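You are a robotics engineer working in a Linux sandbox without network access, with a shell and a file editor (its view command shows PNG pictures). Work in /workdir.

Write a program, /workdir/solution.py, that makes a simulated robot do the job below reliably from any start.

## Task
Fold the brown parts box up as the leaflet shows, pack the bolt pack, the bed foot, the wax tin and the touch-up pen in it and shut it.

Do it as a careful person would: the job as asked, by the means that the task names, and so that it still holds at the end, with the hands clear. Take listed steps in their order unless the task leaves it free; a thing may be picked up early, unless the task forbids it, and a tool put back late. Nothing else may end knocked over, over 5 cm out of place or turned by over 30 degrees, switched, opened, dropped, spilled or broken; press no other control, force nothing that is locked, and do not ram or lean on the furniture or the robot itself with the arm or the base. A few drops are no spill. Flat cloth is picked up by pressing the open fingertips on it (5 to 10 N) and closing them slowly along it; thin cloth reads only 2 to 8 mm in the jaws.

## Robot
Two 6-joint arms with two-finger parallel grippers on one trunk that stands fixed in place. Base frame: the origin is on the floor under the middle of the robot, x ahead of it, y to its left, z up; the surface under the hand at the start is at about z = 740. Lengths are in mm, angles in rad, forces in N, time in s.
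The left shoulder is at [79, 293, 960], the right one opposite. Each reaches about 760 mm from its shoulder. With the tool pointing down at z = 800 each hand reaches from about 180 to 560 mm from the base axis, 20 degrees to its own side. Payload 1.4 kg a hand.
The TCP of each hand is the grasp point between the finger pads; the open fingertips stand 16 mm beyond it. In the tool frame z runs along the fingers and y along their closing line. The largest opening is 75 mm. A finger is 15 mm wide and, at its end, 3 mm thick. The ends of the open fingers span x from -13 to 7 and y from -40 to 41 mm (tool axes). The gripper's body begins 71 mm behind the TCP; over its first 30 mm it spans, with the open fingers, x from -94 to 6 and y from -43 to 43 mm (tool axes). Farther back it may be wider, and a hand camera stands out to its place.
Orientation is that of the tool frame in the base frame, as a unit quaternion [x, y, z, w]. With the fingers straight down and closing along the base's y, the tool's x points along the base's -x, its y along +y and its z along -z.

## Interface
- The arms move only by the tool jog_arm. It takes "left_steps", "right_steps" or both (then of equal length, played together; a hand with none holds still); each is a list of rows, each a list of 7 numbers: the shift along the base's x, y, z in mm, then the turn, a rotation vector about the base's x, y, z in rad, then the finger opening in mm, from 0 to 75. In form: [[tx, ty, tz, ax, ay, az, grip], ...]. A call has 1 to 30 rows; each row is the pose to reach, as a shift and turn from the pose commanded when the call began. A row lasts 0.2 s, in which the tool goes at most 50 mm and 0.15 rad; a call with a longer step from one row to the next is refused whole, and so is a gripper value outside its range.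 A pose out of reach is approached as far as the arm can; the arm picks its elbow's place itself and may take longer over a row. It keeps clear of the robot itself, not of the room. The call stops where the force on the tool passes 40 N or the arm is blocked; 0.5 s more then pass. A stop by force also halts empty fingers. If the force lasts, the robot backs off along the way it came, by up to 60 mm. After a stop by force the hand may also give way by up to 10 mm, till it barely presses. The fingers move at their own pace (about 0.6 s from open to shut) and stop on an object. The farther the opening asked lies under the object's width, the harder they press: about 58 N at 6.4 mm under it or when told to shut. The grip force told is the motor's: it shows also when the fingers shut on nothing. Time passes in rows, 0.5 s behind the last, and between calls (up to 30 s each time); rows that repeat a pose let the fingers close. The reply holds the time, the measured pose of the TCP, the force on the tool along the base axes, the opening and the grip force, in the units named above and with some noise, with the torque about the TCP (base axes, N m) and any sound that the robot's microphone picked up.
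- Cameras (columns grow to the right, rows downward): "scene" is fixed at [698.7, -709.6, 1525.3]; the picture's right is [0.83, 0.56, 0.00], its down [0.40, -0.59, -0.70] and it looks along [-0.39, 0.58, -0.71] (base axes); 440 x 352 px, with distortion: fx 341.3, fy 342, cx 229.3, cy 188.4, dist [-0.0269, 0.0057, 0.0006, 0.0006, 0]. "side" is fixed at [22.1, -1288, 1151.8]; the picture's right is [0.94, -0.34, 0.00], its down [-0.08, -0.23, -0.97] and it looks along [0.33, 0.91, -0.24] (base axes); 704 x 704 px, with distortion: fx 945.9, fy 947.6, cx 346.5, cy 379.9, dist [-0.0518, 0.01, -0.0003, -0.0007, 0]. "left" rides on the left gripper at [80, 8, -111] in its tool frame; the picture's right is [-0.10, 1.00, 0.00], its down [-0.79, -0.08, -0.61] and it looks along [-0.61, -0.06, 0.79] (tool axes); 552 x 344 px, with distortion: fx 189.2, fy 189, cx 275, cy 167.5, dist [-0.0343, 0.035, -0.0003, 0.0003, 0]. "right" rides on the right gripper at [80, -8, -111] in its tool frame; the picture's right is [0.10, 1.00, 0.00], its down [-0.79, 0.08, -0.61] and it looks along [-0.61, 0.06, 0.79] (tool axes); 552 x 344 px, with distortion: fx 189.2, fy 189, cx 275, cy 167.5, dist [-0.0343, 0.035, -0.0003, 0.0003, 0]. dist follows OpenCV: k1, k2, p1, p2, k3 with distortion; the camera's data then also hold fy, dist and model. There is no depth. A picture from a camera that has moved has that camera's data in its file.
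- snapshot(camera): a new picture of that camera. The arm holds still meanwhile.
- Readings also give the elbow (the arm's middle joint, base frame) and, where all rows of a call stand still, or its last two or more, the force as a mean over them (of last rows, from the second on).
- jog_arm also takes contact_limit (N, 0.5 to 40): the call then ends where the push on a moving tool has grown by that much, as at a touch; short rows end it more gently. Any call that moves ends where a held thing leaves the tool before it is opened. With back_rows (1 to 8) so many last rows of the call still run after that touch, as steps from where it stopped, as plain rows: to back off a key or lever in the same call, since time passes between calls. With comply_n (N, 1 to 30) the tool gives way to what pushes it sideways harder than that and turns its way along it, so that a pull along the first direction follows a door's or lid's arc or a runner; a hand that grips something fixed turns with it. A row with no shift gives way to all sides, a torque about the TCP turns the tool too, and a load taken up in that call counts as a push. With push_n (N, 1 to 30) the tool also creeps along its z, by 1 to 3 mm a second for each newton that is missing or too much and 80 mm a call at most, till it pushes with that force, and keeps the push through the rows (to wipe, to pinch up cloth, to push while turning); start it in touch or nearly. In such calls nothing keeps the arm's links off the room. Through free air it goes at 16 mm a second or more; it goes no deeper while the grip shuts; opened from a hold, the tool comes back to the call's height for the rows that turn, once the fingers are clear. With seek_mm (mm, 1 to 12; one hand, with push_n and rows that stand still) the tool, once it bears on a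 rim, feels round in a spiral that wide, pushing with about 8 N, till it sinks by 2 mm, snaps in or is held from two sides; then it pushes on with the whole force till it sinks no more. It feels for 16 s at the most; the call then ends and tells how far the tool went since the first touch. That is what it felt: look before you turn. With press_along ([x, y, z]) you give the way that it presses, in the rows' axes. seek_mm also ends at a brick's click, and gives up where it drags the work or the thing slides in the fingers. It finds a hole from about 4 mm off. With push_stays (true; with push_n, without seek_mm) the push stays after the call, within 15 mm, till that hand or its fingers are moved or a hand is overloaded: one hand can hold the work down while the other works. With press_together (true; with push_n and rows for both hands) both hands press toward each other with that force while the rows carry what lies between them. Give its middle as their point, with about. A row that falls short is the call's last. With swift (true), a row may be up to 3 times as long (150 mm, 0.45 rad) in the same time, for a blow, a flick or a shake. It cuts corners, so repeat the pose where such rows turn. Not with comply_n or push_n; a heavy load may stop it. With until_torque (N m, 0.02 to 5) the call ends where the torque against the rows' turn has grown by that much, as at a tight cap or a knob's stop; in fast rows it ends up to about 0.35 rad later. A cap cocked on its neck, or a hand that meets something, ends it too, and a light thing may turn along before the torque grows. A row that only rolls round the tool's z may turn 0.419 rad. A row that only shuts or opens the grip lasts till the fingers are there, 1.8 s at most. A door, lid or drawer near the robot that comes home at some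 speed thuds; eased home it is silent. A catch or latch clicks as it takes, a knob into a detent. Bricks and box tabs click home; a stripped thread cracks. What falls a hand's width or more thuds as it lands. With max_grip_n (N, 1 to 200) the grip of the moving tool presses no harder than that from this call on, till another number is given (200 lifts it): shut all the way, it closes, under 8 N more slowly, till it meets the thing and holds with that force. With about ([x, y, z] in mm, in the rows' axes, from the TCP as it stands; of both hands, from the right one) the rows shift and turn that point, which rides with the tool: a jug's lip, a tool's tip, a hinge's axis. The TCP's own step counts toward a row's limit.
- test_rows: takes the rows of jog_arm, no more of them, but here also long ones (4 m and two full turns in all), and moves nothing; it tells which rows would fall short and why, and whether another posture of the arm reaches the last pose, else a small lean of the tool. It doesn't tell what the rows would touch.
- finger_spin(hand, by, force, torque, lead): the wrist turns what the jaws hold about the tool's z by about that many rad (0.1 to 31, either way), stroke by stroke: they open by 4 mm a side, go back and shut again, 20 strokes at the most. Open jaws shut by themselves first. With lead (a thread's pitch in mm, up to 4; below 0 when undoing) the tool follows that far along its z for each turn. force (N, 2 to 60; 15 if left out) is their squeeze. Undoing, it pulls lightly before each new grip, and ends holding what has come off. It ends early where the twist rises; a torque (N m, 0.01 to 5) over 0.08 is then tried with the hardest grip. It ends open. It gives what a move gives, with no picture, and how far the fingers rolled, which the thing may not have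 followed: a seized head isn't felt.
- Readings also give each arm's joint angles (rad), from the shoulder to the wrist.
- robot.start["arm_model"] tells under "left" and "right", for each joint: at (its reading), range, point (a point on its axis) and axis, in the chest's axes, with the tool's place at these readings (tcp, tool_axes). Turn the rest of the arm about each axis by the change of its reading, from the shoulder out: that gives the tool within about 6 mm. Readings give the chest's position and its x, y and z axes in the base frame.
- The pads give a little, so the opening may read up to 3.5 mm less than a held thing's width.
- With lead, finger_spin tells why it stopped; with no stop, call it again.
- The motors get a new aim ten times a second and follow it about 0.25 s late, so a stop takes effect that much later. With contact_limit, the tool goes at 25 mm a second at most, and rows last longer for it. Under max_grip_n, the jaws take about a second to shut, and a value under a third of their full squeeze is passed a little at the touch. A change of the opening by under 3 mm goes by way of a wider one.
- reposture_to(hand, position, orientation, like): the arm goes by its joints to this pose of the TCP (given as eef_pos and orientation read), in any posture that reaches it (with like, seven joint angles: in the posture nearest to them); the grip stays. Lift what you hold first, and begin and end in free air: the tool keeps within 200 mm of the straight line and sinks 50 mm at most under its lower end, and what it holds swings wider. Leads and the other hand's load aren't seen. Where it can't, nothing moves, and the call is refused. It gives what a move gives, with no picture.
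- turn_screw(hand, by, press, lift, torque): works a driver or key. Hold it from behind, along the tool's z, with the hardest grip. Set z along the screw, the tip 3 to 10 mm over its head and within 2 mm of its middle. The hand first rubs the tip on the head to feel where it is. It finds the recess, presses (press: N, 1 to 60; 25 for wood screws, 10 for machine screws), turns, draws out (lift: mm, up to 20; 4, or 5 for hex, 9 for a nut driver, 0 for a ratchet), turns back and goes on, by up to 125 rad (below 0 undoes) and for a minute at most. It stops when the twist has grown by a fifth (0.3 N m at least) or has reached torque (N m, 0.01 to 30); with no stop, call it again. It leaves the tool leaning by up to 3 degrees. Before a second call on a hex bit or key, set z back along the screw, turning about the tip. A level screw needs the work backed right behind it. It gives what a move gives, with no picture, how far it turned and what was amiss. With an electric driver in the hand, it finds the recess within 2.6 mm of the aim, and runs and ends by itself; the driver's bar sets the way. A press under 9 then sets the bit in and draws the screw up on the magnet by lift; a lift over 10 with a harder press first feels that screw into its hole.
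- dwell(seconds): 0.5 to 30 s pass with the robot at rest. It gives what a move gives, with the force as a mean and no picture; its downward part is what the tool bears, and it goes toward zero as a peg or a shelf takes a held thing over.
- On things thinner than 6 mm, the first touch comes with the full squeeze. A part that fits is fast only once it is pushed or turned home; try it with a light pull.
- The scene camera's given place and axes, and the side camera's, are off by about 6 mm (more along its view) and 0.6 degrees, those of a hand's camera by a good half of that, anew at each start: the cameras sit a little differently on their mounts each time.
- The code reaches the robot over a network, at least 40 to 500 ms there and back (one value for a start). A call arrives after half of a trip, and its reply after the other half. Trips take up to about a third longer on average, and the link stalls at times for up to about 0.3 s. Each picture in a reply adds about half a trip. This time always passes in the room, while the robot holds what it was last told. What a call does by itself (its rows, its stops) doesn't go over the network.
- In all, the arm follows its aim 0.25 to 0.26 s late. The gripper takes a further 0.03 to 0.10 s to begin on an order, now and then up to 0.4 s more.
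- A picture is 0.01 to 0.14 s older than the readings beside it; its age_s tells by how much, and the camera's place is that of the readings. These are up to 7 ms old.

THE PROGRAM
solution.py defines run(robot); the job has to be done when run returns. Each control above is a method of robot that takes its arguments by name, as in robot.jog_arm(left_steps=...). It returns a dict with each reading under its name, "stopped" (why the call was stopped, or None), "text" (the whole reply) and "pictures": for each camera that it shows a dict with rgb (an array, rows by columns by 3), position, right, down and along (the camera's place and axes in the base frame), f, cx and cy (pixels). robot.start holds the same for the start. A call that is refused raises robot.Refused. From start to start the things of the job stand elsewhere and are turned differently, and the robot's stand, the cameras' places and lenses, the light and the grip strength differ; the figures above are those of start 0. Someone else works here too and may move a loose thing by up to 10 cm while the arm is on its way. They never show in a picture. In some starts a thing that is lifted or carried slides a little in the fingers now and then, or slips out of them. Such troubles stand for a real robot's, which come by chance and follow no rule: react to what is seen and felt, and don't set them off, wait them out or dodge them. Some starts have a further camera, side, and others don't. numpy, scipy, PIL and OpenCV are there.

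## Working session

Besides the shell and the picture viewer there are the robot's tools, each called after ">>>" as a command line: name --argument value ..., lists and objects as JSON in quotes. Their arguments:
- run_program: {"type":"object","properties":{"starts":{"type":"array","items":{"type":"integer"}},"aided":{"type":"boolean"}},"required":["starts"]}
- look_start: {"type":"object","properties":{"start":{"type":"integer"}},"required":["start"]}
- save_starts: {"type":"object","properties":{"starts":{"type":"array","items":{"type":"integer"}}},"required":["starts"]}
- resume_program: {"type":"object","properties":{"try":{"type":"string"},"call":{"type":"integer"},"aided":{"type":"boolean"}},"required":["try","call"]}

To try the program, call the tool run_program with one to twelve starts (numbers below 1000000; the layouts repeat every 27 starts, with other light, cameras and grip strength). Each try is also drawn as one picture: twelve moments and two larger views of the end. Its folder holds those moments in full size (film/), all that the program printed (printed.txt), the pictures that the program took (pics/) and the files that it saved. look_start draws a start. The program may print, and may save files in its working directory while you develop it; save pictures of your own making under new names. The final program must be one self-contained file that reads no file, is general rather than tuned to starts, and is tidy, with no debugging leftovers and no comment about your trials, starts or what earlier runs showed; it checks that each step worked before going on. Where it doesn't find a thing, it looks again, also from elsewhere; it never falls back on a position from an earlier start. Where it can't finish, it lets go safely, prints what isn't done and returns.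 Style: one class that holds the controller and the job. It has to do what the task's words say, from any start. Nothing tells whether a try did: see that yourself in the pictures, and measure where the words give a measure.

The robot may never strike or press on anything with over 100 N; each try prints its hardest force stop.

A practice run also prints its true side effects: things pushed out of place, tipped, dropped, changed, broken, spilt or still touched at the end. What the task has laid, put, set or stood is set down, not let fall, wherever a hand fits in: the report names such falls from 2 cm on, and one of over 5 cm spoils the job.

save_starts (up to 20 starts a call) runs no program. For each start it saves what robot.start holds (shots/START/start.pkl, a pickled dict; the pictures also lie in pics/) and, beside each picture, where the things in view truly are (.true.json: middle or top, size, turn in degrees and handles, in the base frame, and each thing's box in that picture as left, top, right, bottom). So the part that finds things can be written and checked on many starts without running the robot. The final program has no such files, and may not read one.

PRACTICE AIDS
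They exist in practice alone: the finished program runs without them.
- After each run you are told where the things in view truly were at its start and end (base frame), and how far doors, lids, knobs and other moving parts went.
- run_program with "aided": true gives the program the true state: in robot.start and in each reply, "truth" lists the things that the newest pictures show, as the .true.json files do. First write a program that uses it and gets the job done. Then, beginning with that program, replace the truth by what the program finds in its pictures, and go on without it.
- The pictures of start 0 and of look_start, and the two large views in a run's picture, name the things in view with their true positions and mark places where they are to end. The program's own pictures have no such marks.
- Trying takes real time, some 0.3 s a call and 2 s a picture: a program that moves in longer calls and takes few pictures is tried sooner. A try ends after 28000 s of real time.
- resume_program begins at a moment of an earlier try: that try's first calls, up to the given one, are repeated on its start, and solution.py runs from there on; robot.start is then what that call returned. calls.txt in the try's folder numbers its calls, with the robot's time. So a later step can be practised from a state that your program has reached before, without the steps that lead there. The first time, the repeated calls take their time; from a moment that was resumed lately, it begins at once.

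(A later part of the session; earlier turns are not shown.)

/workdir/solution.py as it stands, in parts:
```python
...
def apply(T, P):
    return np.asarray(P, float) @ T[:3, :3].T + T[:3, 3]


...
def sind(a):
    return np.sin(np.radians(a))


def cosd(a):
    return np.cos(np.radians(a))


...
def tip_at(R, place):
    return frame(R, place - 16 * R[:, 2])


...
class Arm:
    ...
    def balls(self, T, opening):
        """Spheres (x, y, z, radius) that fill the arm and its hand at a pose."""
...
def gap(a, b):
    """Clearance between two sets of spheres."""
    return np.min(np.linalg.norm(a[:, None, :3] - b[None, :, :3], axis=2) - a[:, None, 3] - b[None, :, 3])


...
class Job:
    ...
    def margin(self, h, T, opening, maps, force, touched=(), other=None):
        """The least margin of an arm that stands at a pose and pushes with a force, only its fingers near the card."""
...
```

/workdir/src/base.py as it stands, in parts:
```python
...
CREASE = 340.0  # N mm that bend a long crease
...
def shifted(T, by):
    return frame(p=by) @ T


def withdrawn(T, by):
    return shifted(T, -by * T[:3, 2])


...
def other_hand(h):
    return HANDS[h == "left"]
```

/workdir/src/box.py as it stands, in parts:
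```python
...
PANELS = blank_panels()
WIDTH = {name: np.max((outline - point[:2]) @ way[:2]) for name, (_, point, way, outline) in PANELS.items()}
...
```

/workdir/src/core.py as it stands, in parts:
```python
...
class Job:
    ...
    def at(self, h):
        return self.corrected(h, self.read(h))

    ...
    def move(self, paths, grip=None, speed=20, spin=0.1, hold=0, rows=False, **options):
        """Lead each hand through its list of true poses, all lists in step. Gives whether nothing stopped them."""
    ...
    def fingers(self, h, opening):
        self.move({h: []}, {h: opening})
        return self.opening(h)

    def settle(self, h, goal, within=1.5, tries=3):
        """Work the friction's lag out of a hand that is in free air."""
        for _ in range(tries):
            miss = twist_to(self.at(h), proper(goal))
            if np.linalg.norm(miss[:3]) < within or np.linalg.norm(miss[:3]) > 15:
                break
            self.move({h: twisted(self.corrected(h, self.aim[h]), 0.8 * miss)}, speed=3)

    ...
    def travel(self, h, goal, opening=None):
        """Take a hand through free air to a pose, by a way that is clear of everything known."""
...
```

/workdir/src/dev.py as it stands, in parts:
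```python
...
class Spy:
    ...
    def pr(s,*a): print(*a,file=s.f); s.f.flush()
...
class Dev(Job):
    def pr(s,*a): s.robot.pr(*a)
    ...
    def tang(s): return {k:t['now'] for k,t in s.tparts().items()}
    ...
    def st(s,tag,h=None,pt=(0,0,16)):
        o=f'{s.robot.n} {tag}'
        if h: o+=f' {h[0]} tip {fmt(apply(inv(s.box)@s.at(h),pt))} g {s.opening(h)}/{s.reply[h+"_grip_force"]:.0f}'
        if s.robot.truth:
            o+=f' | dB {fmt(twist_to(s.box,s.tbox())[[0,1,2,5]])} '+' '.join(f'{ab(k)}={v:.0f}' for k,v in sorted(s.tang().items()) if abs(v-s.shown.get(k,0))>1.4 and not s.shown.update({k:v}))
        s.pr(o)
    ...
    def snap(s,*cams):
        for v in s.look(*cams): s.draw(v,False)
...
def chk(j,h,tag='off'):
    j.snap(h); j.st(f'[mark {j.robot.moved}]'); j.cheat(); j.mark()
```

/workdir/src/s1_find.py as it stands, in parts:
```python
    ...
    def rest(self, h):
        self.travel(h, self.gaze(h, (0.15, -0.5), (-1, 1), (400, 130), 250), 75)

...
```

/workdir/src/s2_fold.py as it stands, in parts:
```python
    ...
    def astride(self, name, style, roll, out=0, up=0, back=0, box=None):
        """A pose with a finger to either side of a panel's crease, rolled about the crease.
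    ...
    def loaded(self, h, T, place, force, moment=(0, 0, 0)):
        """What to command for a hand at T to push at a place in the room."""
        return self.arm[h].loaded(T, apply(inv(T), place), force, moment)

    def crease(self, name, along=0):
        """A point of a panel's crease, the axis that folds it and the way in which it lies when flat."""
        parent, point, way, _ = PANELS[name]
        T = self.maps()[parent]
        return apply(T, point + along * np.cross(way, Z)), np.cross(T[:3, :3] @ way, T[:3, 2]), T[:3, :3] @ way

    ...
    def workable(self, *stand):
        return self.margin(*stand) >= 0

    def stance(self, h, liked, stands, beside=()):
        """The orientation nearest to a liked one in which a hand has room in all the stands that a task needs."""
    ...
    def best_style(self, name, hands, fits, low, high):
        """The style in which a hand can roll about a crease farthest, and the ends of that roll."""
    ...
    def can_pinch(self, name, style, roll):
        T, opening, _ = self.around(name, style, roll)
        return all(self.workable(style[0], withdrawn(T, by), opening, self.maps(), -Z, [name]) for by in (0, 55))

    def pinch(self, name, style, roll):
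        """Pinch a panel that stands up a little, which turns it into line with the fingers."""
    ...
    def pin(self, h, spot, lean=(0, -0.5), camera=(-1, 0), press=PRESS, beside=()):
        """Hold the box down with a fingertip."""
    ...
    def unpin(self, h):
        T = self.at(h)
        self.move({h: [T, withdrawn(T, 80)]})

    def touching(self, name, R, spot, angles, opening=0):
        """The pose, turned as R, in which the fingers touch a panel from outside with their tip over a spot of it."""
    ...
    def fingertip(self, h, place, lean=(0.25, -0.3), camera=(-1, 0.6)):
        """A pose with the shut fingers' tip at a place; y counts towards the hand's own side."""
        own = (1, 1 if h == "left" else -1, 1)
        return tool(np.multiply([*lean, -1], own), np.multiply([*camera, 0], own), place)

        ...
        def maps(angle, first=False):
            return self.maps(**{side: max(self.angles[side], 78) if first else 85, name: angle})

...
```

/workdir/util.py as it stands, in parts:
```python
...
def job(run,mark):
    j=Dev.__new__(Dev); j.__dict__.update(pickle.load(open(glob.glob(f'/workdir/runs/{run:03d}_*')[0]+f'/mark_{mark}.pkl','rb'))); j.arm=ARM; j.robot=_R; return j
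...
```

```bash
cd /workdir; cat src/core.py src/dev.py src/s1_find.py; cat x10.py; cat last.sh pics.sh mk.sh
```

```text
class Failed(Exception):
    """A step did not work."""


class Job:
    """The controller and the job."""
    FLAWS = {"left": slice(0, 18), "right": slice(18, 36), "scene": slice(36, 42), "side": slice(42, 48)}

    def __init__(self, robot):
        self.robot, self.reply = robot, robot.start
        self.arm = {h: Arm(robot.start["arm_model"][h], np.array([0, 0, 960.0])) for h in HANDS}
        self.aim = {h: self.read(h) for h in HANDS}
        self.grip = {h: self.opening(h) for h in HANDS}
        self.fixed = [camera for camera in ("scene", "side") if camera in robot.start["pictures"]]
        self.flaws, self.flaws_known = np.zeros(48), np.eye(48)
        self.mount = {}
        for h in HANDS:
            view = View(robot.start["pictures"][h])
            self.mount[h] = camera_mount(view, inv(self.read(h)) @ view.pose, self.opening(h))
        self.box, self.angles = None, dict.fromkeys(PANELS, 0.0)
        self.items = {}

    # Readings

    def read(self, h):
        return frame(Rot.from_quat(self.reply[h + "_orientation"]).as_matrix(), self.reply[h + "_eef_pos"])

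    def opening(self, h):
        return self.reply[h + "_opening"]

    def corrected(self, h, T, sign=1):
        """The true pose that goes with a reading, or with sign -1 the reading that goes with a true pose."""
        return twisted(proper(T), sign * self.arm[h].flaws(T) @ self.flaws[self.FLAWS[h]])

    def at(self, h):
        return self.corrected(h, self.read(h))

    def maps(self, box=None, **angles):
        return fold(self.box if box is None else box, {**self.angles, **angles})

    # Seeing

    def look(self, *cameras):
        views = []
        for camera in cameras:
            view = View(self.robot.snapshot(camera=camera)["pictures"][camera])
            view.camera = camera
            if camera in HANDS:
                view.tool = self.read(camera)
                view.flaws = self.arm[camera].flaws(view.tool)
            else:
                view.tool = view.pose
                view.flaws = np.kron(np.eye(2), view.pose[:3, :3]) * (5, 5, 10, 0.5, 0.5, 0.5)
            view.pose = self.camera_pose(view, self.flaws)
            for h in HANDS:
                if h == camera:
                    view.hide_fingers(self.mount[h], self.opening(h))
                else:
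                    view.hide_balls(self.arm[h].balls(self.at(h), self.opening(h)))
            views.append(view)
        return views

    def camera_pose(self, view, flaws, play=0):
        pose = twisted(view.tool, view.flaws @ flaws[self.FLAWS[view.camera]] + play)
        return pose @ self.mount.get(view.camera, np.eye(4))

    def fit(self, views, shift=8, turn=3, lift=0, learn=False, **loose):
        """Fit the box to pictures; the arguments tell how far its place and each crease's angle may be off.

        Gives, for each panel, how many of its edge points were in sight and how many of them were found.
        """
        names, box, angles = list(loose), self.box, dict(self.angles)
        spread = np.r_[shift, shift, lift + 0.3, lift / 3 + 0.1, lift / 2 + 0.1, turn, list(loose.values())]
        own = 48 + len(spread)
        play = [np.repeat([0.8, 0.15], 3) * (1 if view.camera in HANDS else 0.1) for view in views]
        prior = np.eye(own + 6 * len(views))
        prior[:48, :48] = self.flaws_known
        x = np.zeros(len(prior))

        def state(x):
            step = x[48:own] * spread
            return twisted(box, step[:6]), {**angles, **{n: angles[n] + d for n, d in zip(names, step[6:])}}

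        def camera(x, i):
            return self.camera_pose(views[i], self.flaws + x[:48], x[own + 6 * i:own + 6 * i + 6] * play[i])
        steps = 0.01 * np.eye(len(x))
        start = placed(fold(box, angles), RIM_PANEL, RIM)
        doubt = np.sqrt(sum((((placed(fold(*state(steps[k])), RIM_PANEL, RIM) - start) * 100) ** 2).sum(1)
                            for k in range(48, own)) + (100 if learn else 9))
        for share in (2, 1.5, 1.1, 0.8, 0.5, 0.3, 0.2, 0.1, 0.1):
            maps = fold(*state(x))
            varied = {k: fold(*state(x + steps[k])) for k in range(48, own)}
            rows, misses, weights, scales, panels = [], [], [], [], []
            for i, view in enumerate(views):
                pose = camera(x, i)
                index, flat, found, normals, weight = card_edges(view, pose, maps, np.maximum(share * doubt, 3))
                points = placed(maps, RIM_PANEL[index], flat)
                pixels = view.project(points, pose)
                J = np.zeros((len(index), len(x)))
                for k, other in varied.items():
                    J[:, k] = ((view.project(placed(other, RIM_PANEL[index], flat), pose) - pixels) * normals).sum(1)
                for k in [*range(48)[self.FLAWS[view.camera]], *range(own + 6 * i, own + 6 * i + 6)]:
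                    J[:, k] = ((view.project(points, camera(x + steps[k], i)) - pixels) * normals).sum(1)
                pixel = np.linalg.norm(points - pose[:3, 3], axis=1) / view.focal[0]
                noise = np.hypot(0.7, 0.6 / pixel)
                rows.append(100 * J / noise[:, None])
                misses.append(((found - pixels) * normals).sum(1) / noise)
                scales.append(np.maximum(share * doubt[index] / pixel / noise / 5, 0.8))
                weights.append(weight)
                panels.append(RIM_PANEL[index])
            J, miss, weight, scale, panel = map(np.concatenate, (rows, misses, weights, scales, panels))
            step = np.zeros(len(x))
            for widen in (4, 2, 1, 1, 1):
                trust = weight ** 2 / (1 + ((miss - J @ step) / (widen * scale)) ** 2) ** 2 / scale
                known = prior + J.T @ (trust[:, None] * J)
                step = np.linalg.solve(known, J.T @ (trust * miss) - prior @ x)
            x += step
        self.box, self.angles = state(x)
        for i, view in enumerate(views):
            view.pose = camera(x, i)
        if learn:
            self.flaws, self.flaws_known = self.flaws + x[:48], np.linalg.inv(np.linalg.inv(known)[:48, :48])
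        good = (weight > 0) & (abs(miss - J @ step) < 2)
        return {name: (int((panel == i).sum()), int(good[panel == i].sum())) for i, name in enumerate(PANELS)}

    # Moving

    def move(self, paths, grip=None, speed=20, spin=0.1, hold=0, rows=False, **options):
        """Lead each hand through its list of true poses, all lists in step. Gives whether nothing stopped them."""
        paths = {h: [self.corrected(h, T, -1) for T in np.reshape(paths.get(h, []), (-1, 4, 4))] or [self.aim[h]]
                 for h in HANDS}
        grips = {h: np.atleast_1d((grip or {}).get(h, self.grip[h])) for h in paths}
        if rows:
            speed, spin, options["swift"] = 140, 0.44, True
        rows, last = [], {h: self.aim[h] for h in paths}
        for k in range(max(map(len, paths.values()))):
            goal = {h: path[min(k, len(path) - 1)] for h, path in paths.items()}
            self.grip.update({h: float(grips[h][min(k, len(grips[h]) - 1)]) for h in paths})
            ways = [np.linalg.norm(twist_to(last[h], goal[h]).reshape(2, 3), axis=1) for h in paths]
            count = int(np.max(np.array(ways) / (speed, np.degrees(spin)))) + 1
            rows += [{h: (blend(last[h], goal[h], (i + 1) / count), self.grip[h]) for h in paths} for i in range(count)]
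            last = goal
        rows += rows[-1:] * hold
        self.heard = ""
        for i in range(0, len(rows), 30):
            batch = rows[i:i + 30]
            steps = {h + "_steps": [self.row(h, *row[h]) for row in batch] for h in paths}
            self.reply = self.robot.jog_arm(**steps, **options)
            self.heard += self.reply["text"]
            for h in paths:
                short = self.reply["stopped"] or h + " hand out of reach" in self.reply["text"]
                self.aim[h] = self.read(h) if short else batch[-1][h][0]
            if self.reply["stopped"] and "left the tool" not in self.reply["text"]:
                raise Failed("a hand met something")
            if self.reply["stopped"] or "out of reach" in self.reply["text"]:
                return False
        return True

    def row(self, h, T, grip):
        twist = twist_to(self.aim[h], T)
        return [*map(float, twist[:3]), *map(float, np.radians(twist[3:])), grip]

    def fingers(self, h, opening):
        self.move({h: []}, {h: opening})
        return self.opening(h)

    def settle(self, h, goal, within=1.5, tries=3):
        """Work the friction's lag out of a hand that is in free air."""
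        for _ in range(tries):
            miss = twist_to(self.at(h), proper(goal))
            if np.linalg.norm(miss[:3]) < within or np.linalg.norm(miss[:3]) > 15:
                break
            self.move({h: twisted(self.corrected(h, self.aim[h]), 0.8 * miss)}, speed=3)

    def room(self, h, T, opening, maps, other):
        """How much more clearance than it needs a hand's arm has at a pose."""
        reach = self.arm[h].solve(T)[1]
        if reach < 0.02:
            return 1000 * (reach - 0.02)
        balls = self.arm[h].balls(T, opening)
        rooms = [stand_gap(balls) - 8, np.min(balls[:, 2] - balls[:, 3]) - TABLE - 10, gap(balls, other) - 30]
        rooms += [gap(balls, np.array([[*place[:2], TABLE, 50]])) for place in self.items.values()]
        if maps:
            near = balls[np.linalg.norm(balls[:, :3] - self.box[:3, 3], axis=1) < 450]
            rooms += [panel_gap(near, maps[name], name).min() - 12 for name in PANELS if len(near)]
        return min(rooms)

    def travel(self, h, goal, opening=None):
        """Take a hand through free air to a pose, by a way that is clear of everything known."""
        arm, o = self.arm[h], other_hand(h)
        opening = self.grip[h] if opening is None else opening
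        other = np.vstack([self.arm[o].balls(T, self.opening(o)) for T in (self.at(o), self.aim[o])])
        maps, wide = None if self.box is None else self.maps(), max(opening, self.opening(h))
        ends = [self.corrected(h, self.aim[h]), proper(goal)]
        (first, _), (last, reach) = (arm.solve(T) for T in ends)
        if reach < 0.005:
            raise Failed(f"the {h} hand cannot reach far enough")
        slack = [min(0, self.room(h, T, wide, maps, other)) - 1 for T in ends]

        def poses(vias):
            stops = [first, *vias, last]
            return [arm.chain(a + (b - a) * s)[2] for a, b in zip(stops, stops[1:])
                    for s in np.linspace(0, 1, int(abs(b - a).max() / 0.06) + 2)[1:]]

        def clear(path):
            for T in path[len(path) // 2::4] + path:
                allowed = min([0] + [s for s, end in zip(slack, ends) if np.linalg.norm(twist_to(T, end)) < 35])
                if self.room(h, T, wide, maps, other) < allowed:
                    return False
            return True

        def ways():
            yield []
            chance = np.random.default_rng(0)
            for size in np.linspace(30, 200, 250):
                vias = []
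                for share in sorted(chance.choice([0, 0.3, 0.5, 0.7, 1], chance.integers(1, 4), replace=False)):
                    T = arm.chain(first + share * (last - first))[2]
                    wander = chance.normal(size=6) * size * (0.4, 0.4, 0.3, 0.1, 0.1, 0.1)
                    vias.append(arm.solve(twisted(shifted(T, size * (0.6 * Z - 0.3 * T[:3, 2])), wander)))
                if all(reach > 0.05 for _, reach in vias):
                    yield [q for q, _ in vias]
        for vias in ways():
            path = poses(vias)
            if clear(path):
                if not self.move({h: path[:-1] + [goal]}, {h: opening}, speed=45, spin=0.14):
                    raise Failed(f"the {h} hand was stopped on its way")
                return
        raise Failed(f"the {h} hand found no clear way")

import pickle, glob, time, traceback
np.set_printoptions(suppress=True,precision=1,linewidth=200,legacy='1.25')
NAMES={'front wall':'front','wall top':'top','inner wall':'inner','back wall':'back','lid':'lid','lid flap':'flap'}
for _w,_m in (('left','-'),('right','+')): NAMES.update({_w+' side':'side'+_m,_w+' front ear':'front ear'+_m,_w+' back ear':'back ear'+_m,_w+' lid wing':'wing'+_m})
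def ab(n): return n.replace('front ear','fe').replace('back ear','be').replace('side','s').replace('wing','w')
def fmt(v,d=0): return ','.join(f'{round(x,d)+0.:.{d}f}' for x in np.ravel(v))
class Spy:
    def __init__(s,robot):
        s.r=robot; s.start=robot.start; s.Refused=robot.Refused; s.n=0; s.log=[]; s.truth={}; s.age={}; s.f=open('log.txt','w'); s.note(robot.start); s.moved=0; s.bad=0
    def pr(s,*a): print(*a,file=s.f); s.f.flush()
    def note(s,r):
        for t in r.get('truth') or []: s.truth[t['name']]=t; s.age[t['name']]=s.n
    def __getattr__(s,name):
        def call(**kw):
            r=getattr(s.r,name)(**kw); s.n+=1; s.note(r)
            if name=='jog_arm':
                s.moved=s.n
                extra=[l for l in r['text'].split('\n') if not l.startswith(('left_','right_','chest','time_s','left joints','right joints','stops so far'))]
                if extra: s.pr('  !!',s.n,[x.replace('hand out of reach, approached as far as the arm can','OOR')[:130] for x in extra])
            s.log.append(dict(n=s.n,name=name,kw=kw,r={k:v for k,v in r.items() if k!='pictures'}))
            return r
        return call
class Dev(Job):
    def pr(s,*a): s.robot.pr(*a)
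    def tparts(s):
        flip=s.box is not None and np.linalg.det(s.box)<0; o={}
        for n,t in s.robot.truth.items():
            if n[16:] in NAMES and s.robot.age[n]>=s.robot.moved:
                k=NAMES[n[16:]]; o[k.translate(str.maketrans('+-','-+')) if flip else k]=t
        return o
    def tang(s): return {k:t['now'] for k,t in s.tparts().items()}
    def tbox(s):
        b=s.robot.truth['brown parts box']; P=s.tparts(); flip=s.box is not None and np.linalg.det(s.box)<0
        a=[(0,0,1.5)];w=[b['centre']]
        for k,t in P.items():
            if PANELS[k][0]=='base':
                u=np.cross(PANELS[k][2],Z)*(-1 if flip else 1)
                for d in (-60,60): a.append(PANELS[k][1]+d*u); w.append(np.array(t['pivot'])+d*np.array(t['axis']))
        S=np.diag([-1. if flip else 1,1,1])
        if len(a)<3: return frame(rot(Z,b['yaw'])@S,[*b['centre'][:2],740])
        a=np.array(a)@S;w=np.array(w);R=Rot.align_vectors(w-w.mean(0),a-a.mean(0))[0].as_matrix()
        return frame(R@S,w.mean(0)-R@a.mean(0))
    def st(s,tag,h=None,pt=(0,0,16)):
        o=f'{s.robot.n} {tag}'
        if h: o+=f' {h[0]} tip {fmt(apply(inv(s.box)@s.at(h),pt))} g {s.opening(h)}/{s.reply[h+"_grip_force"]:.0f}'
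        if s.robot.truth:
            o+=f' | dB {fmt(twist_to(s.box,s.tbox())[[0,1,2,5]])} '+' '.join(f'{ab(k)}={v:.0f}' for k,v in sorted(s.tang().items()) if abs(v-s.shown.get(k,0))>1.4 and not s.shown.update({k:v}))
        s.pr(o)
    shown={}; pics=[]
    def look(s,*cams):
        V=[]
        for c in cams: V+=super().look(c); V[-1].n=s.robot.n
        return V
    def snap(s,*cams):
        for v in s.look(*cams): s.draw(v,False)
    def draw(s,v,model=True):
        im=v.rgb.astype(np.uint8).copy()
        if model:
            maps=s.maps(); i,flat,found,n,w=card_edges(v,v.pose,maps,np.full(len(RIM),3.))
            for u,ww in zip(v.project(placed(maps,RIM_PANEL[i],flat)),w): cv2.circle(im,tuple(u.round().astype(int).tolist()),1 if v.camera in HANDS else 0,(0,255,0) if ww>.7 else (0,0,255) if ww else (255,0,0),-1)
        if v.camera not in HANDS and s.box is not None:
            c=v.project(apply(s.box,[0,40,30])); k=np.linalg.norm(v.pose[:3,3]-s.box[:3,3])/v.focal[0]/1.0
            im=cv2.warpAffine(im,np.array([[k,0,276-k*c[0]],[0,k,172-k*c[1]]]),(552,344),flags=cv2.INTER_CUBIC)
        cv2.imwrite(f'ov_{v.n:04d}.jpg',cv2.putText(im,f'{v.n} {v.camera}',(5,20),0,.6,(255,0,0),2)[...,::-1],[1,93])
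    def fit(s,views,**kw):
        b0,a0=s.box,dict(s.angles); t=time.time()
        pickle.dump(dict(state=s.state(),kw=kw,views=[{**{k:x for k,x in v.__dict__.items() if k not in('log','traits')},'rgb':v.rgb.round().astype(np.uint8)} for v in views],tang=s.tang(),tbox=s.tbox() if s.robot.truth else None),open(f'fit_{s.robot.n:04d}.pkl','wb')) if SAVEFIT else 0
        r=super().fit(views,**kw); T=s.tang()
        o=f'{s.robot.n} fit {sum(x[1] for x in r.values())}/{sum(x[0] for x in r.values())} box {fmt(s.box[:3,3])},{np.degrees(np.arctan2(s.box[1,0],s.box[0,0])):.0f} moved {fmt(twist_to(b0,s.box)[[0,1,5]])}'
        if s.robot.truth: o+=f' err {fmt(twist_to(s.box,s.tbox()))}'
        s.pr(o,*[f'{ab(k)}={s.angles[k]:.0f}'+(f'({T[k]:.0f})' if k in T else '') for k in kw if k in PANELS])
        for v in views: s.draw(v)
        return r
    def state(s): return {k:v for k,v in s.__dict__.items() if k not in('robot','arm')}
    def mark(s,tag=''):
        pickle.dump(s.state(),open(f'mark_{s.robot.moved}.pkl','wb')); tag and s.pr(f'== {tag} MARK {s.robot.moved} t={s.reply["time_s"]:.0f}')
    def cheat(s):
        s.box=s.tbox(); s.angles.update(s.tang())
SAVEFIT=True
def run(robot):
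    spy=Spy(robot)
    if 'RESUME' in globals():
        j=Dev.__new__(Dev); j.__dict__.update(pickle.load(open(glob.glob(f'/workdir/runs/{RESUME[0]:03d}_*')[0]+f'/mark_{RESUME[1]}.pkl','rb'))); j.robot=spy; j.arm={h:Arm(j.model[h],np.array([0,0,960.])) for h in HANDS}; spy.n=spy.moved=RESUME[1]; spy.note(robot.start)
    else: j=Dev(spy); j.model=robot.start['arm_model']
    try: main(j)
    except Exception: spy.pr('\n'.join(l[:150] for l in traceback.format_exc().split('\n') if l.strip(' ~^'))[-600:])
    pickle.dump(spy.log,open('log.pkl','wb'))
def chk(j,h,tag='off'):
    j.snap(h); j.st(f'[mark {j.robot.moved}]'); j.cheat(); j.mark()

    # Finding the blank

    def guess_blank(self, views):
        """Match the flat blank's outline with what is card-coloured on the table."""
        cell = 5
        grid = np.stack(np.meshgrid(np.arange(0, 950, cell), np.arange(-750, 750, cell), [TABLE], indexing="ij"), -1)
        grid, votes = grid[:, :, 0], 0
        for view in views:
            pixels = view.project(grid)
            seen = view.shows(pixels) & (view.sample(view.hidden, pixels) == 0)
            warmth = view.sample(view.traits, pixels)[..., 0]
            middle = seen & (abs(grid[..., 0] - 500) < 150)
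            if middle.sum() > 100:
                votes = votes + seen * np.where(warmth > np.percentile(warmth[middle], 30) + 0.28, 1.0, -1.0)
        best = (-np.inf, None)
        for yaw in range(0, 360, 3):
            shape = np.zeros((165, 165), np.uint8)
            for _, _, _, outline in PANELS.values():
                corners = (outline @ rot(Z, yaw)[:2, :2].T)[:, ::-1] / cell + 82
                cv2.fillConvexPoly(shape, (16 * corners).astype(np.int32), 1, shift=4)
            pattern = 2.0 * shape - cv2.dilate(shape, np.ones((11, 11), np.uint8))
            score = cv2.filter2D(votes, -1, pattern, borderType=cv2.BORDER_CONSTANT)
            if score.max() > best[0]:
                best = score.max(), frame(rot(Z, yaw), grid.reshape(-1, 3)[score.argmax()])
        self.box = best[1] if best[1][0, 0] > 0 else best[1] * (-1, 1, 1, 1)

    def gaze(self, h, lean, camera, target, distance=170):
        """A pose to look at a place on the table from; y counts towards the hand's own side."""
        own = (1, 1 if h == "left" else -1, 1)
        return tool(np.multiply([*lean, -1], own), np.multiply([*camera, 0], own),
                    np.multiply([*target, TABLE], own), (-10, 0, distance))

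    def rest(self, h):
        self.travel(h, self.gaze(h, (0.15, -0.5), (-1, 1), (400, 130), 250), 75)

    def survey(self):
        """Find the blank, and learn from pictures of it how far the arms and cameras are off."""
        views = self.look(*self.fixed, *HANDS)
        for h in sorted(HANDS, key=lambda h: abs(self.at(h)[1, 3])):
            self.rest(h)
        for h in HANDS:
            for pose in (((0, -0.8), (0, 1), (380, -20)), ((0.6, -0.6), (0.5, 1), (500, 20)),
                         ((0.1, -0.1), (-1, 0.3), (370, 110)), ((0.7, -0.2), (-1, -0.6), (460, 90))):
                self.travel(h, self.gaze(h, *pose))
                views += self.look(h)
            self.rest(h)
        views += self.look(*self.fixed, *HANDS)
        self.guess_blank(views)
        self.fit(views, learn=True)
RESUME=(36,263)
def main(j):
    for name,h in (('side+','right'),('side-','left')):
        j.rest(other_hand(h))
        try: j.sharpen(name,[h],165)
        except Failed: j.snap(h); j.st('failed',h); j.fingers(h,75); j.unpin(h)
        chk(j,h)
#!/bin/bash
cd /workdir; R=$(ls -d runs/* | sort -V | tail -1); [ -n "$1" ] && R=$(ls -d runs/$(printf %03d $1)_*); echo $R; cut -c1-230 $R/log.txt | tail -${TAIL:-70}; ./pics.sh $R
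#!/bin/bash
# pics.sh RUN [call numbers...] : sheet of overlay pictures
cd /workdir; python3 - "$@" <<'EOP'
import sys,glob,cv2,numpy as np
R=sys.argv[1]; R=glob.glob(f'runs/{int(R):03d}_*')[0] if R.isdigit() else R
F=[f'{R}/ov_{int(n):04d}.jpg' for n in sys.argv[2:]] or sorted(glob.glob(R+'/ov_*.jpg'))[-9:]
if F:
    ims=[cv2.resize(cv2.imread(f),(552,344)) for f in F]; c=3 if len(ims)!=4 else 2; c=min(c,len(ims)); ims+=[ims[0]*0]*(-len(ims)%c)
    cv2.imwrite('v/a.png',np.vstack([np.hstack(ims[r:r+c]) for r in range(0,len(ims),c)]))
EOP
#!/bin/bash
cd /workdir; cat src/base.py src/view.py src/box.py src/core.py $(ls src/s?_*.py 2>/dev/null) src/dev.py "$@" > solution.py; python3 -m py_compile solution.py
```

View /workdir/start0/pics/000_scene.png

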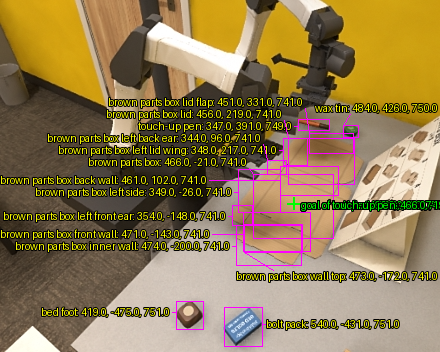

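```bash
cd /workdir
cat >> src/s2_fold.py <<'E'

    def flatten(self, name, h, goal=172):
        """Press a standing side flat on the base with a fingertip, while the other hand pins the base."""
        _, point, way, _ = PANELS[name]
        o, spot = other_hand(h), (point + (WIDTH[name] - 10) * way)[:2]
        inward = -self.crease(name)[2]

        def push(angle):
            normal = self.maps(**{name: angle})[name][:3, 2]
            return np.interp(angle, (self.angles[name], 130), (0, 8)) * normal - np.interp(angle, (125, 150), (0, 14)) * Z

        def stands(R):
            for angle in (90, 130, goal):
                yield self.touching(name, R, spot, {name: angle}), 0, self.maps(**{name: angle}), push(angle), [name]
        R = self.stance(h, self.fingertip(h, Z, (0.1, -0.45), (0, 1))[:3, :3], stands)
        self.pin(o, -55 * way[:2], press=20, beside=[T for T, *_ in stands(R)])
        chk(self,h)
        held = self.aim[o], self.at(o)
        first = shifted(self.touching(name, R, spot, {}), -10 * inward)
        self.travel(h, withdrawn(first, 40), 0)
        self.move({h: first})
        self.settle(h, first)
        for angles in ((90, 100), (110, 120), (130, 140), (150, 160), (goal,), (goal + 10,)):
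            self.move({h: [self.arm[h].loaded(self.touching(name, R, spot, {name: angle}), (0, 0, 16), push(angle))
                           for angle in angles]}, speed=8)
            self.snap(h); self.st(f'fl {angles[-1]}',h)
        self.move({h: [self.touching(name, R, spot, {name: angle}) for angle in (160, 140, 120, 100)]}, speed=12)
        self.move({h: withdrawn(self.touching(name, R, spot, {name: 90}), 60)})
        self.unpin(o)
E
cat > x10.py <<'E'
RESUME=(36,263)
def main(j):
    for name,h in (('side+','right'),('side-','right')):
        j.rest('left'); j.rest('right')
        try: j.flatten(name,h)
        except Failed as e: j.pr(e); j.snap(h); j.st('failed',h); j.unpin(h); j.unpin(other_hand(h))
        chk(j,h)
E
./mk.sh x10.py
```

```text
(no output)
```

>>> resume_program --try "036_start0" --call 263 --aided true

```text
start 0: the program ran to its end; ended at 452 s after 12 calls; force stops 0; side effects: none; picture: runs/050_start0/film.png
truly, at the start (base frame, mm): brown parts box middle [466.0, -21.0, 741.0], turned 3.0 degrees; bolt pack middle [540.0, -431.0, 751.0], turned -109.0 degrees; brown parts box inside top [466.0, -19.0, 743.0], turned 3.0 degrees; bed foot middle [419.0, -475.0, 751.0], turned 164.0 degrees; wax tin middle [484.0, 426.0, 750.0], turned 46.0 degrees; touch-up pen middle [347.0, 391.0, 749.0], turned 100.0 degrees; brown parts box left front ear middle [354.0, -148.0, 741.0], turned to -0.0 degrees (shut 90.0, open 0.0); brown parts box left lid wing middle [348.0, 217.0, 741.0], turned to 0.0 degrees (shut 90.0, open 0.0); brown parts box left back ear middle [344.0, 96.0, 741.0], turned to 0.0 degrees (shut 90.0, open 0.0); brown parts box lid middle [456.0, 219.0, 741.0], turned to 0.0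 degrees (shut 90.0, open 0.0); brown parts box wall top middle [473.0, -172.0, 741.0], turned to -0.0 degrees (shut 90.0, open 0.0); brown parts box inner wall middle [474.0, -200.0, 741.0], turned to 0.0 degrees (shut 90.0, open 0.0); brown parts box front wall middle [471.0, -143.0, 741.0], turned to -0.0 degrees (shut 90.0, open 0.0); brown parts box back wall middle [461.0, 102.0, 741.0], turned to -0.0 degrees (shut 90.0, open 0.0); brown parts box left side middle [349.0, -26.0, 741.0], turned to 0.0 degrees (shut 90.0, open 0.0); brown parts box lid flap middle [451.0, 331.0, 741.0], turned to 0.0 degrees (shut 90.0, open 0.0)
truly, at the end (base frame, mm): brown parts box middle [397.0, -23.0, 742.0], turned 0.0 degrees; bolt pack middle [540.0, -431.0, 751.0], turned -109.0 degrees; brown parts box inside top [397.0, -22.0, 743.0], turned 0.0 degrees; bed foot middle [419.0, -475.0, 751.0], turned 164.0 degrees; wax tin middle [484.0, 426.0, 750.0], turned 46.0 degrees; touch-up pen middle [347.0, 391.0, 749.0], turned 100.0 degrees; brown parts box left lid wing middle [290.0, 219.0, 742.0], turned to 1.0 degrees (shut 90.0, open 0.0); brown parts box lid flap middle [397.0, 328.0, 742.0], turned to 0.3 degrees (shut 90.0, open 0.0); brown parts box lid middle [397.0, 216.0, 741.0], turned to 0.0 degrees (shut 90.0, open 0.0); brown parts box left front ear middle [300.0, -146.0, 766.0], turned to -1.1 degrees (shut 90.0, open 0.0); brown parts box inner wall middle [398.0, -203.0, 742.0], turned to 0.2 degrees (shut 90.0, open 0.0); brown parts box right lid wing middle [484.0, 220.0, 762.0], turned to 89.6 degrees (shut 90.0, open 0.0); brown parts box left back ear middle [300.0, 98.0, 766.0], turned to -1.1 degrees (shut 90.0, open 0.0); brown parts box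 wall top middle [398.0, -174.0, 742.0], turned to -0.1 degrees (shut 90.0, open 0.0); brown parts box front wall middle [398.0, -146.0, 742.0], turned to -0.0 degrees (shut 90.0, open 0.0); brown parts box right front ear middle [498.0, -146.0, 766.0], turned to -1.0 degrees (shut 90.0, open 0.0)
truly, parts that move: brown parts box left front ear turns from 90 (shut) to 0 (open) degrees: -0 at the start, -1.1 to -0 on the way, -1.1 at the end; brown parts box left lid wing turns from 90 (shut) to 0 (open) degrees: 0 at the start, 0 to 1 on the way, 1 at the end; brown parts box left back ear turns from 90 (shut) to 0 (open) degrees: 0 at the start, -1.1 to 0 on the way, -1.1 at the end; brown parts box lid turns from 90 (shut) to 0 (open) degrees: 0 at the start, 0 to 0 on the way, 0 at the end; brown parts box wall top turns from 90 (shut) to 0 (open) degrees: -0 at the start, -0.1 to -0 on the way, -0.1 at the end; brown parts box inner wall turns from 90 (shut) to 0 (open) degrees: 0 at the start, 0 to 0.2 on the way, 0.2 at the end; brown parts box front wall turns from 90 (shut) to 0 (open) degrees: -0 at the start, -0 to -0 on the way, -0 at the end; brown parts box back wall turns from 90 (shut) to 0 (open) degrees: -0 at the start, -0.1 to -0 on the way, -0.1 at the end
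```

```bash
cd /workdir; ./last.sh
```

```text
runs/050_start0
stance right 15 z 0.1,0.4,-0.9 cam 0.0,-0.9,-0.4
the left hand has no room
266 failed r tip -39,-216,199 g 74.9/0 | dB 0,0,0,0 w+=90
269 [mark 268] | dB 0,0,0,0 
stance right 15 z 0.1,0.4,-0.9 cam 0.0,-0.9,-0.4
the left hand has no room
272 failed r tip -38,-217,204 g 74.9/0 | dB 0,0,0,0 
275 [mark 274] | dB 0,0,0,0 
```

```bash
cd /workdir; cat util.py | tail -40; cat > t10.py <<'E'
from util import *
import solution as S, numpy as np
from solution import *
j=job(36,263)
for name in ('side+','side-'):
  for h in ('right','left'):
    o=other_hand(h)
    _, point, way, _ = PANELS[name]
    spot=(point + (WIDTH[name] - 10) * way)[:2]
    def push(angle):
        normal = j.maps(**{name: angle})[name][:3, 2]
        return np.interp(angle, (j.angles[name], 130), (0, 8)) * normal - np.interp(angle, (125, 150), (0, 14)) * Z
    A=[];B=[]
    for lx,ly,ca in product((-.3,0,.3,.6),(-.3,-.6,-.9),range(0,360,45)):
        R=j.fingertip(h,Z,(lx,ly),(cosd(ca),sind(ca)))[:3,:3]
        st=[(j.touching(name,R,spot,{name:a}),0,j.maps(**{name:a}),push(a),[name]) for a in (172,130,90)]
        m=min(j.margin(h,*s) for s in st)
        if m>0: A.append(((lx,ly,ca),m,j.arm[h].balls(st[0][0],0),j.arm[h].balls(j.arm[h].loaded(st[0][0],(0,0,16),push(172)),0)))
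        R=j.fingertip(o,Z,(lx,ly),(cosd(ca),sind(ca)))[:3,:3]
        for x in (30,60):
            T=tip_at(R,apply(j.box,(-x*way[0],0,5))); m=j.margin(o,T,0,j.maps(),-20*Z)
            if m>0: B.append(((lx,ly,ca,x),m,j.arm[o].balls(T,0),j.arm[o].balls(j.arm[o].loaded(T,(0,0,16),-20*Z),0)))
    r=sorted(((round(min(gap(a[2],b[2])-20,gap(a[3],b[3])-30,a[1],b[1],10)+10*(a[0][1]+b[0][1])),a[0],b[0]) for a in A for b in B),reverse=True)
    print(name,h,len(A),len(B),r[:3])
E
python3 t10.py
```

```text
    return o,R
import sys,glob
exec(open('/workdir/src/base.py').read())
def loadrun(R):
    if isinstance(R,int): R=glob.glob(f'/workdir/runs/{R:03d}_*')[0]
    d=pickle.load(open(R+'/log.pkl','rb'))
    snaps=[l for l in d['log'] if l['kind']=='snap']
    files=sorted([f for f in glob.glob(R+'/pics/*.png')],key=lambda f:int(f.split('/')[-1].split('_')[0]))[-len(snaps):] if snaps else []
    for l,f in zip(snaps,files):
        assert f.endswith(l['cam']+'.png'),(f,l['cam'])
        l['pic']['rgb']=cv2.imread(f)[...,::-1].copy(); l['file']=f
    d['snaps']=snaps
    return d
def readpose(r,h): return frame(Rot.from_quat(r[h+'_orientation']).as_matrix(), r[h+'_eef_pos'])
def sheet(ims,cols,name='v/a.png',scale=1):
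    H=max(i.shape[0] for i in ims);W=max(i.shape[1] for i in ims)
    ims=[cv2.copyMakeBorder(i,0,H-i.shape[0],0,W-i.shape[1],0) for i in ims]
    ims+= [np.zeros_like(ims[0])]*(-len(ims)%cols)
    o=np.vstack([np.hstack(ims[r:r+cols]) for r in range(0,len(ims),cols)])
    if scale!=1: o=cv2.resize(o,None,fx=scale,fy=scale,interpolation=cv2.INTER_AREA if scale<1 else cv2.INTER_CUBIC)
    cv2.imwrite('/workdir/'+name,o[...,::-1])
def top(c,x=(0,900),y=(-650,650),s=4,z=740):
    Xg,Yg=np.meshgrid(np.arange(x[1],x[0],-s),np.arange(y[1],y[0],-s),indexing='ij')
    uv=proj(c,np.stack([Xg,Yg,0*Xg+z],-1)).astype(np.float32)
    return cv2.remap(c['rgb'],uv[...,0],uv[...,1],cv2.INTER_LINEAR)
exec(''.join(open(f).read() for f in ['/workdir/src/view.py','/workdir/src/box.py','/workdir/src/core.py']+sorted(glob.glob('/workdir/src/s?_*.py'))+['/workdir/src/dev.py']))
ARM={h:Arm(start(7)['arm_model'][h],np.array([0,0,960.])) for h in HANDS}
np.set_printoptions(suppress=True,precision=2,linewidth=200,legacy='1.25')
class _R:
    pr=staticmethod(print)
def job(run,mark):
    j=Dev.__new__(Dev); j.__dict__.update(pickle.load(open(glob.glob(f'/workdir/runs/{run:03d}_*')[0]+f'/mark_{mark}.pkl','rb'))); j.arm=ARM; j.robot=_R; return j
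def calls(run): return {l['n']:l for l in pickle.load(open(glob.glob(f'/workdir/runs/{run:03d}_*')[0]+'/log.pkl','rb'))}
def trace(j,run,h,ns):
    C=calls(run)
    for n in ns:
        if C[n]['name']!='jog_arm': continue
        j.reply=C[n]['r']; T=inv(j.box)@j.at(h); b=ARM[h].balls(j.at(h),j.opening(h)); bulk=b[b[:,3]>5]; m=j.maps()
        g=min((panel_gap(bulk,m[k],k).min(),k) for k in PANELS)
        print(n,len(C[n]['kw'][h+'_steps']),'last',fmt(C[n]['kw'][h+'_steps'][-1][:3]),fmt(np.degrees(C[n]['kw'][h+'_steps'][-1][3:6])),'tip',fmt(apply(T,(0,0,16))),'z',fmt(T[:3,2],2),'x',fmt(T[:3,0],2),'F',fmt(j.reply[h+'_wrist_force']),'gap',f'{g[0]:.0f}',g[1])
side+ right 43 65 [(1, (0.3, -0.6, 180), (0, -0.3, 225, 60)), (1, (0, -0.6, 180), (0.3, -0.3, 225, 30)), (1, (0, -0.6, 180), (0, -0.3, 225, 60))]
side+ left 41 66 [(1, (0.3, -0.6, 180), (0, -0.3, 225, 60)), (1, (0, -0.6, 180), (0.3, -0.3, 225, 30)), (1, (0, -0.6, 180), (0, -0.3, 225, 60))]
side- right 41 61 [(4, (0.6, -0.3, 90), (0, -0.3, 90, 60)), (4, (0.6, -0.3, 90), (0, -0.3, 90, 30)), (4, (0.6, -0.3, 90), (-0.3, -0.3, 45, 60))]
side- left 43 64 [(4, (0.6, -0.3, 90), (0, -0.3, 90, 60)), (4, (0.6, -0.3, 90), (0, -0.3, 90, 30)), (4, (0.6, -0.3, 90), (-0.3, -0.3, 90, 30))]
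```

```bash
cd /workdir; sed -i 's|R = self.stance(h, self.fingertip(h, Z, (0.1, -0.45), (0, 1))\[:3, :3\], stands)|R = self.stance(h, self.fingertip(h, Z, *(((0.1, -0.65), (-1, 0)) if way[0] > 0 else ((0.6, -0.35), (0, 1))))[:3, :3], stands)|' src/s2_fold.py; ./mk.sh x10.py
```

```text
(no output)
```

>>> resume_program --try "036_start0" --call 263 --aided true

```text
start 0: the program ran to its end; ended at 509 s after 38 calls; force stops 0; side effects: none; picture: runs/051_start0/film.png
truly, at the start (base frame, mm): brown parts box middle [466.0, -21.0, 741.0], turned 3.0 degrees; bolt pack middle [540.0, -431.0, 751.0], turned -109.0 degrees; brown parts box inside top [466.0, -19.0, 743.0], turned 3.0 degrees; bed foot middle [419.0, -475.0, 751.0], turned 164.0 degrees; wax tin middle [484.0, 426.0, 750.0], turned 46.0 degrees; touch-up pen middle [347.0, 391.0, 749.0], turned 100.0 degrees; brown parts box left front ear middle [354.0, -148.0, 741.0], turned to -0.0 degrees (shut 90.0, open 0.0); brown parts box left lid wing middle [348.0, 217.0, 741.0], turned to 0.0 degrees (shut 90.0, open 0.0); brown parts box left back ear middle [344.0, 96.0, 741.0], turned to 0.0 degrees (shut 90.0, open 0.0); brown parts box lid middle [456.0, 219.0, 741.0], turned to 0.0 degrees (shut 90.0, open 0.0); brown parts box wall top middle [473.0, -172.0, 741.0], turned to -0.0 degrees (shut 90.0, open 0.0); brown parts box inner wall middle [474.0, -200.0, 741.0], turned to 0.0 degrees (shut 90.0, open 0.0); brown parts box front wall middle [471.0, -143.0, 741.0], turned to -0.0 degrees (shut 90.0, open 0.0); brown parts box back wall middle [461.0, 102.0, 741.0], turned to -0.0 degrees (shut 90.0, open 0.0); brown parts box left side middle [349.0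, -26.0, 741.0], turned to 0.0 degrees (shut 90.0, open 0.0); brown parts box lid flap middle [451.0, 331.0, 741.0], turned to 0.0 degrees (shut 90.0, open 0.0)
truly, at the end (base frame, mm): brown parts box middle [378.0, -28.0, 741.0], turned -6.0 degrees; bolt pack middle [540.0, -431.0, 751.0], turned -109.0 degrees; brown parts box inside top [378.0, -27.0, 743.0], turned -6.0 degrees; bed foot middle [419.0, -475.0, 751.0], turned 164.0 degrees; wax tin middle [484.0, 426.0, 750.0], turned 46.0 degrees; touch-up pen middle [347.0, 391.0, 749.0], turned 100.0 degrees; brown parts box right side middle [473.0, -38.0, 767.0], turned to 81.4 degrees (shut 90.0, open 0.0); brown parts box right back ear middle [488.0, 83.0, 766.0], turned to -5.2 degrees (shut 90.0, open 0.0); brown parts box back wall middle [390.0, 93.0, 741.0], turned to 0.0 degrees (shut 90.0, open 0.0); brown parts box left side middle [281.0, -19.0, 767.0], turned to 77.0 degrees (shut 90.0, open 0.0); brown parts box left front ear middle [269.0, -141.0, 766.0], turned to -1.0 degrees (shut 90.0, open 0.0); brown parts box left back ear middle [293.0, 102.0, 766.0], turned to -1.0 degrees (shut 90.0, open 0.0); brown parts box right front ear middle [464.0, -160.0, 766.0], turned to -5.3 degrees (shut 90.0, open 0.0); brown parts box right lid wing middle [489.0, 205.0, 762.0], turned to 89.5 degrees (shut 90.0, open 0.0); brown parts box front wall middle [366.0, -150.0, 742.0], turned to 0.1 degrees (shut 90.0, open 0.0); brown parts box lid middle [402.0, 210.0, 741.0], turned to -0.0 degrees (shut 90.0, open 0.0)
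truly, parts that move: brown parts box left front ear turns from 90 (shut) to 0 (open) degrees: -0 at the start, -1.1 to -0 on the way, -1 at the end; brown parts box left lid wing turns from 90 (shut) to 0 (open) degrees: 0 at the start, 0 to 1 on the way, 0.9 at the end; brown parts box left back ear turns from 90 (shut) to 0 (open) degrees: 0 at the start, -1.1 to 0 on the way, -1 at the end; brown parts box lid turns from 90 (shut) to 0 (open) degrees: 0 at the start, 0 to 0 on the way, -0 at the end; brown parts box wall top turns from 90 (shut) to 0 (open) degrees: -0 at the start, -0.1 to -0 on the way, -0.1 at the end; brown parts box inner wall turns from 90 (shut) to 0 (open) degrees: 0 at the start, 0 to 0.2 on the way, 0.1 at the end; brown parts box front wall turns from 90 (shut) to 0 (open) degrees: -0 at the start, -0 to 0.1 on the way, 0.1 at the end; brown parts box back wall turns from 90 (shut) to 0 (open) degrees: -0 at the start, -0.1 to 0.1 on the way, 0 at the end
```

```bash
cd /workdir; ./last.sh
```

```text
runs/051_start0
stance right 15 z 0.1,0.5,-0.8 cam -1.0,0.0,-0.1
stance left 5 z 0.0,-0.4,-0.9 cam -0.5,-0.8,0.4
273 [mark 272] | dB 0,-2,-1,0 s+=71 s-=77
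278 fl 100 r tip 85,0,39 g 0.0/43 | dB 0,0,0,0 s+=114
280 fl 120 r tip 62,1,38 g 0.0/43 | dB 0,0,0,0 be+=-4 fe+=-4 s+=137
282 fl 140 r tip 74,-6,19 g 0.0/43 | dB 0,0,0,0 be+=-18 fe+=-18 s+=143
  !! 283 ['stopped in row 7 (right hand): the arm was blocked (hand on something outside); the commanded pose is now the measured one']
a hand met something
284 failed r tip 104,-19,7 g 0.0/44 | dB -10,2,1,-2 be+=-5 fe+=-5 s+=93
287 [mark 286] | dB -19,-3,0,-6 s+=82
stance right 15 z 0.5,0.3,-0.8 cam 0.1,-1.0,-0.2
stance left -4 z -0.2,-0.4,-0.9 cam -0.3,0.9,-0.4
296 [mark 295] | dB 0,-1,0,0 w+=90
  !! 297 ["right OOR: row 19 (row 19: the arm would meet the robot's body; short by 5.0 mm and 0.017 rad)"]
the right hand was stopped on its way
298 failed r tip -118,-29,75 g 0.0/43 | dB 0,0,0,0 
301 [mark 300] | dB -1,1,0,0 
```

```bash
cd /workdir; cat > x10.py <<'E'
RESUME=(36,263)
def bend2(self, name, hands, goal, plan):
    def fits(style, roll):
        T = self.astride(name, style, roll, 0, WIDTH[name] - 26)
        return (self.workable(style[0], T, 3, self.maps(**{name: roll + 90}), -8 * Z, [name])
                and (roll > 0 or self.can_pinch(name, style, roll)))
    style, lo, hi = self.best_style(name, hands, fits, -10, goal - 90)
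    self.pr('bend',name,style,lo,hi)
    h, (point, axis, _) = style[0], self.crease(name, style[3])
    held = self.pinch(name, style, lo)
    for cyc,wait in plan:
        self.fingers(h,0)
        for c in range(cyc):
            self.move({h: [self.loaded(h, self.astride(name, style, roll, 0, held), point, -3 * Z, CREASE * axis) for roll in np.linspace(lo + 10, hi, 12)]})
            if c==cyc-1: self.snap(h); self.st(f'bent {cyc} {wait}',h)
            for _ in range(wait//20): self.robot.dwell(seconds=20)
            self.move({h: [self.astride(name, style, roll, 0, held) for roll in np.linspace(hi, -10, 10)]})
        self.fingers(h,30); self.snap(h); self.pr('   rest',self.tang()[name])
    self.robot.dwell(seconds=30); self.snap(h); self.pr('   later',self.tang()[name])
    self.move({h: withdrawn(self.astride(name, style, -10, 0, held), 50)})
def main(j):
    j.rest('left')
    bend2(j,'side+',['right'],135,[(1,0),(1,0),(4,0),(1,20),(1,100)])
E
./mk.sh x10.py
```

```text
(no output)
```

>>> resume_program --try "036_start0" --call 263 --aided true

```text
start 0: the program ran to its end; ended at 676 s after 52 calls; force stops 0; side effects: none; picture: runs/052_start0/film.png
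truly, at the start (base frame, mm): brown parts box middle [466.0, -21.0, 741.0], turned 3.0 degrees; bolt pack middle [540.0, -431.0, 751.0], turned -109.0 degrees; brown parts box inside top [466.0, -19.0, 743.0], turned 3.0 degrees; bed foot middle [419.0, -475.0, 751.0], turned 164.0 degrees; wax tin middle [484.0, 426.0, 750.0], turned 46.0 degrees; touch-up pen middle [347.0, 391.0, 749.0], turned 100.0 degrees; brown parts box left front ear middle [354.0, -148.0, 741.0], turned to -0.0 degrees (shut 90.0, open 0.0); brown parts box left lid wing middle [348.0, 217.0, 741.0], turned to 0.0 degrees (shut 90.0, open 0.0); brown parts box left back ear middle [344.0, 96.0, 741.0], turned to 0.0 degrees (shut 90.0, open 0.0); brown parts box lid middle [456.0, 219.0, 741.0], turned to 0.0 degrees (shut 90.0, open 0.0); brown parts box wall top middle [473.0, -172.0, 741.0], turned to -0.0 degrees (shut 90.0, open 0.0); brown parts box inner wall middle [474.0, -200.0, 741.0], turned to 0.0 degrees (shut 90.0, open 0.0); brown parts box front wall middle [471.0, -143.0, 741.0], turned to -0.0 degrees (shut 90.0, open 0.0); brown parts box back wall middle [461.0, 102.0, 741.0], turned to -0.0 degrees (shut 90.0, open 0.0); brown parts box left side middle [349.0, -26.0, 741.0], turned to 0.0 degrees (shut 90.0, open 0.0); brown parts box lid flap middle [451.0, 331.0, 741.0], turned to 0.0 degrees (shut 90.0, open 0.0)
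truly, at the end (base frame, mm): brown parts box middle [397.0, -19.0, 742.0], turned 1.0 degrees; bolt pack middle [540.0, -431.0, 751.0], turned -109.0 degrees; brown parts box inside top [397.0, -17.0, 743.0], turned 1.0 degrees; bed foot middle [419.0, -475.0, 751.0], turned 164.0 degrees; wax tin middle [484.0, 426.0, 750.0], turned 46.0 degrees; touch-up pen middle [347.0, 391.0, 749.0], turned 100.0 degrees; brown parts box right side middle [493.0, -18.0, 767.0], turned to 79.1 degrees (shut 90.0, open 0.0); brown parts box right front ear middle [496.0, -140.0, 766.0], turned to -1.1 degrees (shut 90.0, open 0.0); brown parts box front wall middle [399.0, -141.0, 742.0], turned to 0.1 degrees (shut 90.0, open 0.0); brown parts box wall top middle [399.0, -170.0, 742.0], turned to -0.1 degrees (shut 90.0, open 0.0); brown parts box inner wall middle [400.0, -199.0, 742.0], turned to 0.1 degrees (shut 90.0, open 0.0); brown parts box back wall middle [395.0, 103.0, 742.0], turned to -0.0 degrees (shut 90.0, open 0.0); brown parts box left side middle [300.0, -20.0, 766.0], turned to 76.6 degrees (shut 90.0, open 0.0); brown parts box lid middle [394.0, 220.0, 741.0], turned to 0.0 degrees (shut 90.0, open 0.0); brown parts box left front ear middle [301.0, -143.0, 766.0], turned to -0.9 degrees (shut 90.0, open 0.0); brown parts box left lid wing middle [287.0, 222.0, 742.0], turned to 0.8 degrees (shut 90.0, open 0.0)
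truly, parts that move: brown parts box left front ear turns from 90 (shut) to 0 (open) degrees: -0 at the start, -1.1 to -0 on the way, -0.9 at the end; brown parts box left lid wing turns from 90 (shut) to 0 (open) degrees: 0 at the start, 0 to 1 on the way, 0.8 at the end; brown parts box left back ear turns from 90 (shut) to 0 (open) degrees: 0 at the start, -1.1 to 0 on the way, -0.9 at the end; brown parts box lid turns from 90 (shut) to 0 (open) degrees: 0 at the start, 0 to 0 on the way, 0 at the end; brown parts box wall top turns from 90 (shut) to 0 (open) degrees: -0 at the start, -0.1 to -0 on the way, -0.1 at the end; brown parts box inner wall turns from 90 (shut) to 0 (open) degrees: 0 at the start, 0 to 0.2 on the way, 0.1 at the end; brown parts box front wall turns from 90 (shut) to 0 (open) degrees: -0 at the start, -0 to 0.1 on the way, 0.1 at the end; brown parts box back wall turns from 90 (shut) to 0 (open) degrees: -0 at the start, -0.1 to 0.3 on the way, -0 at the end
```

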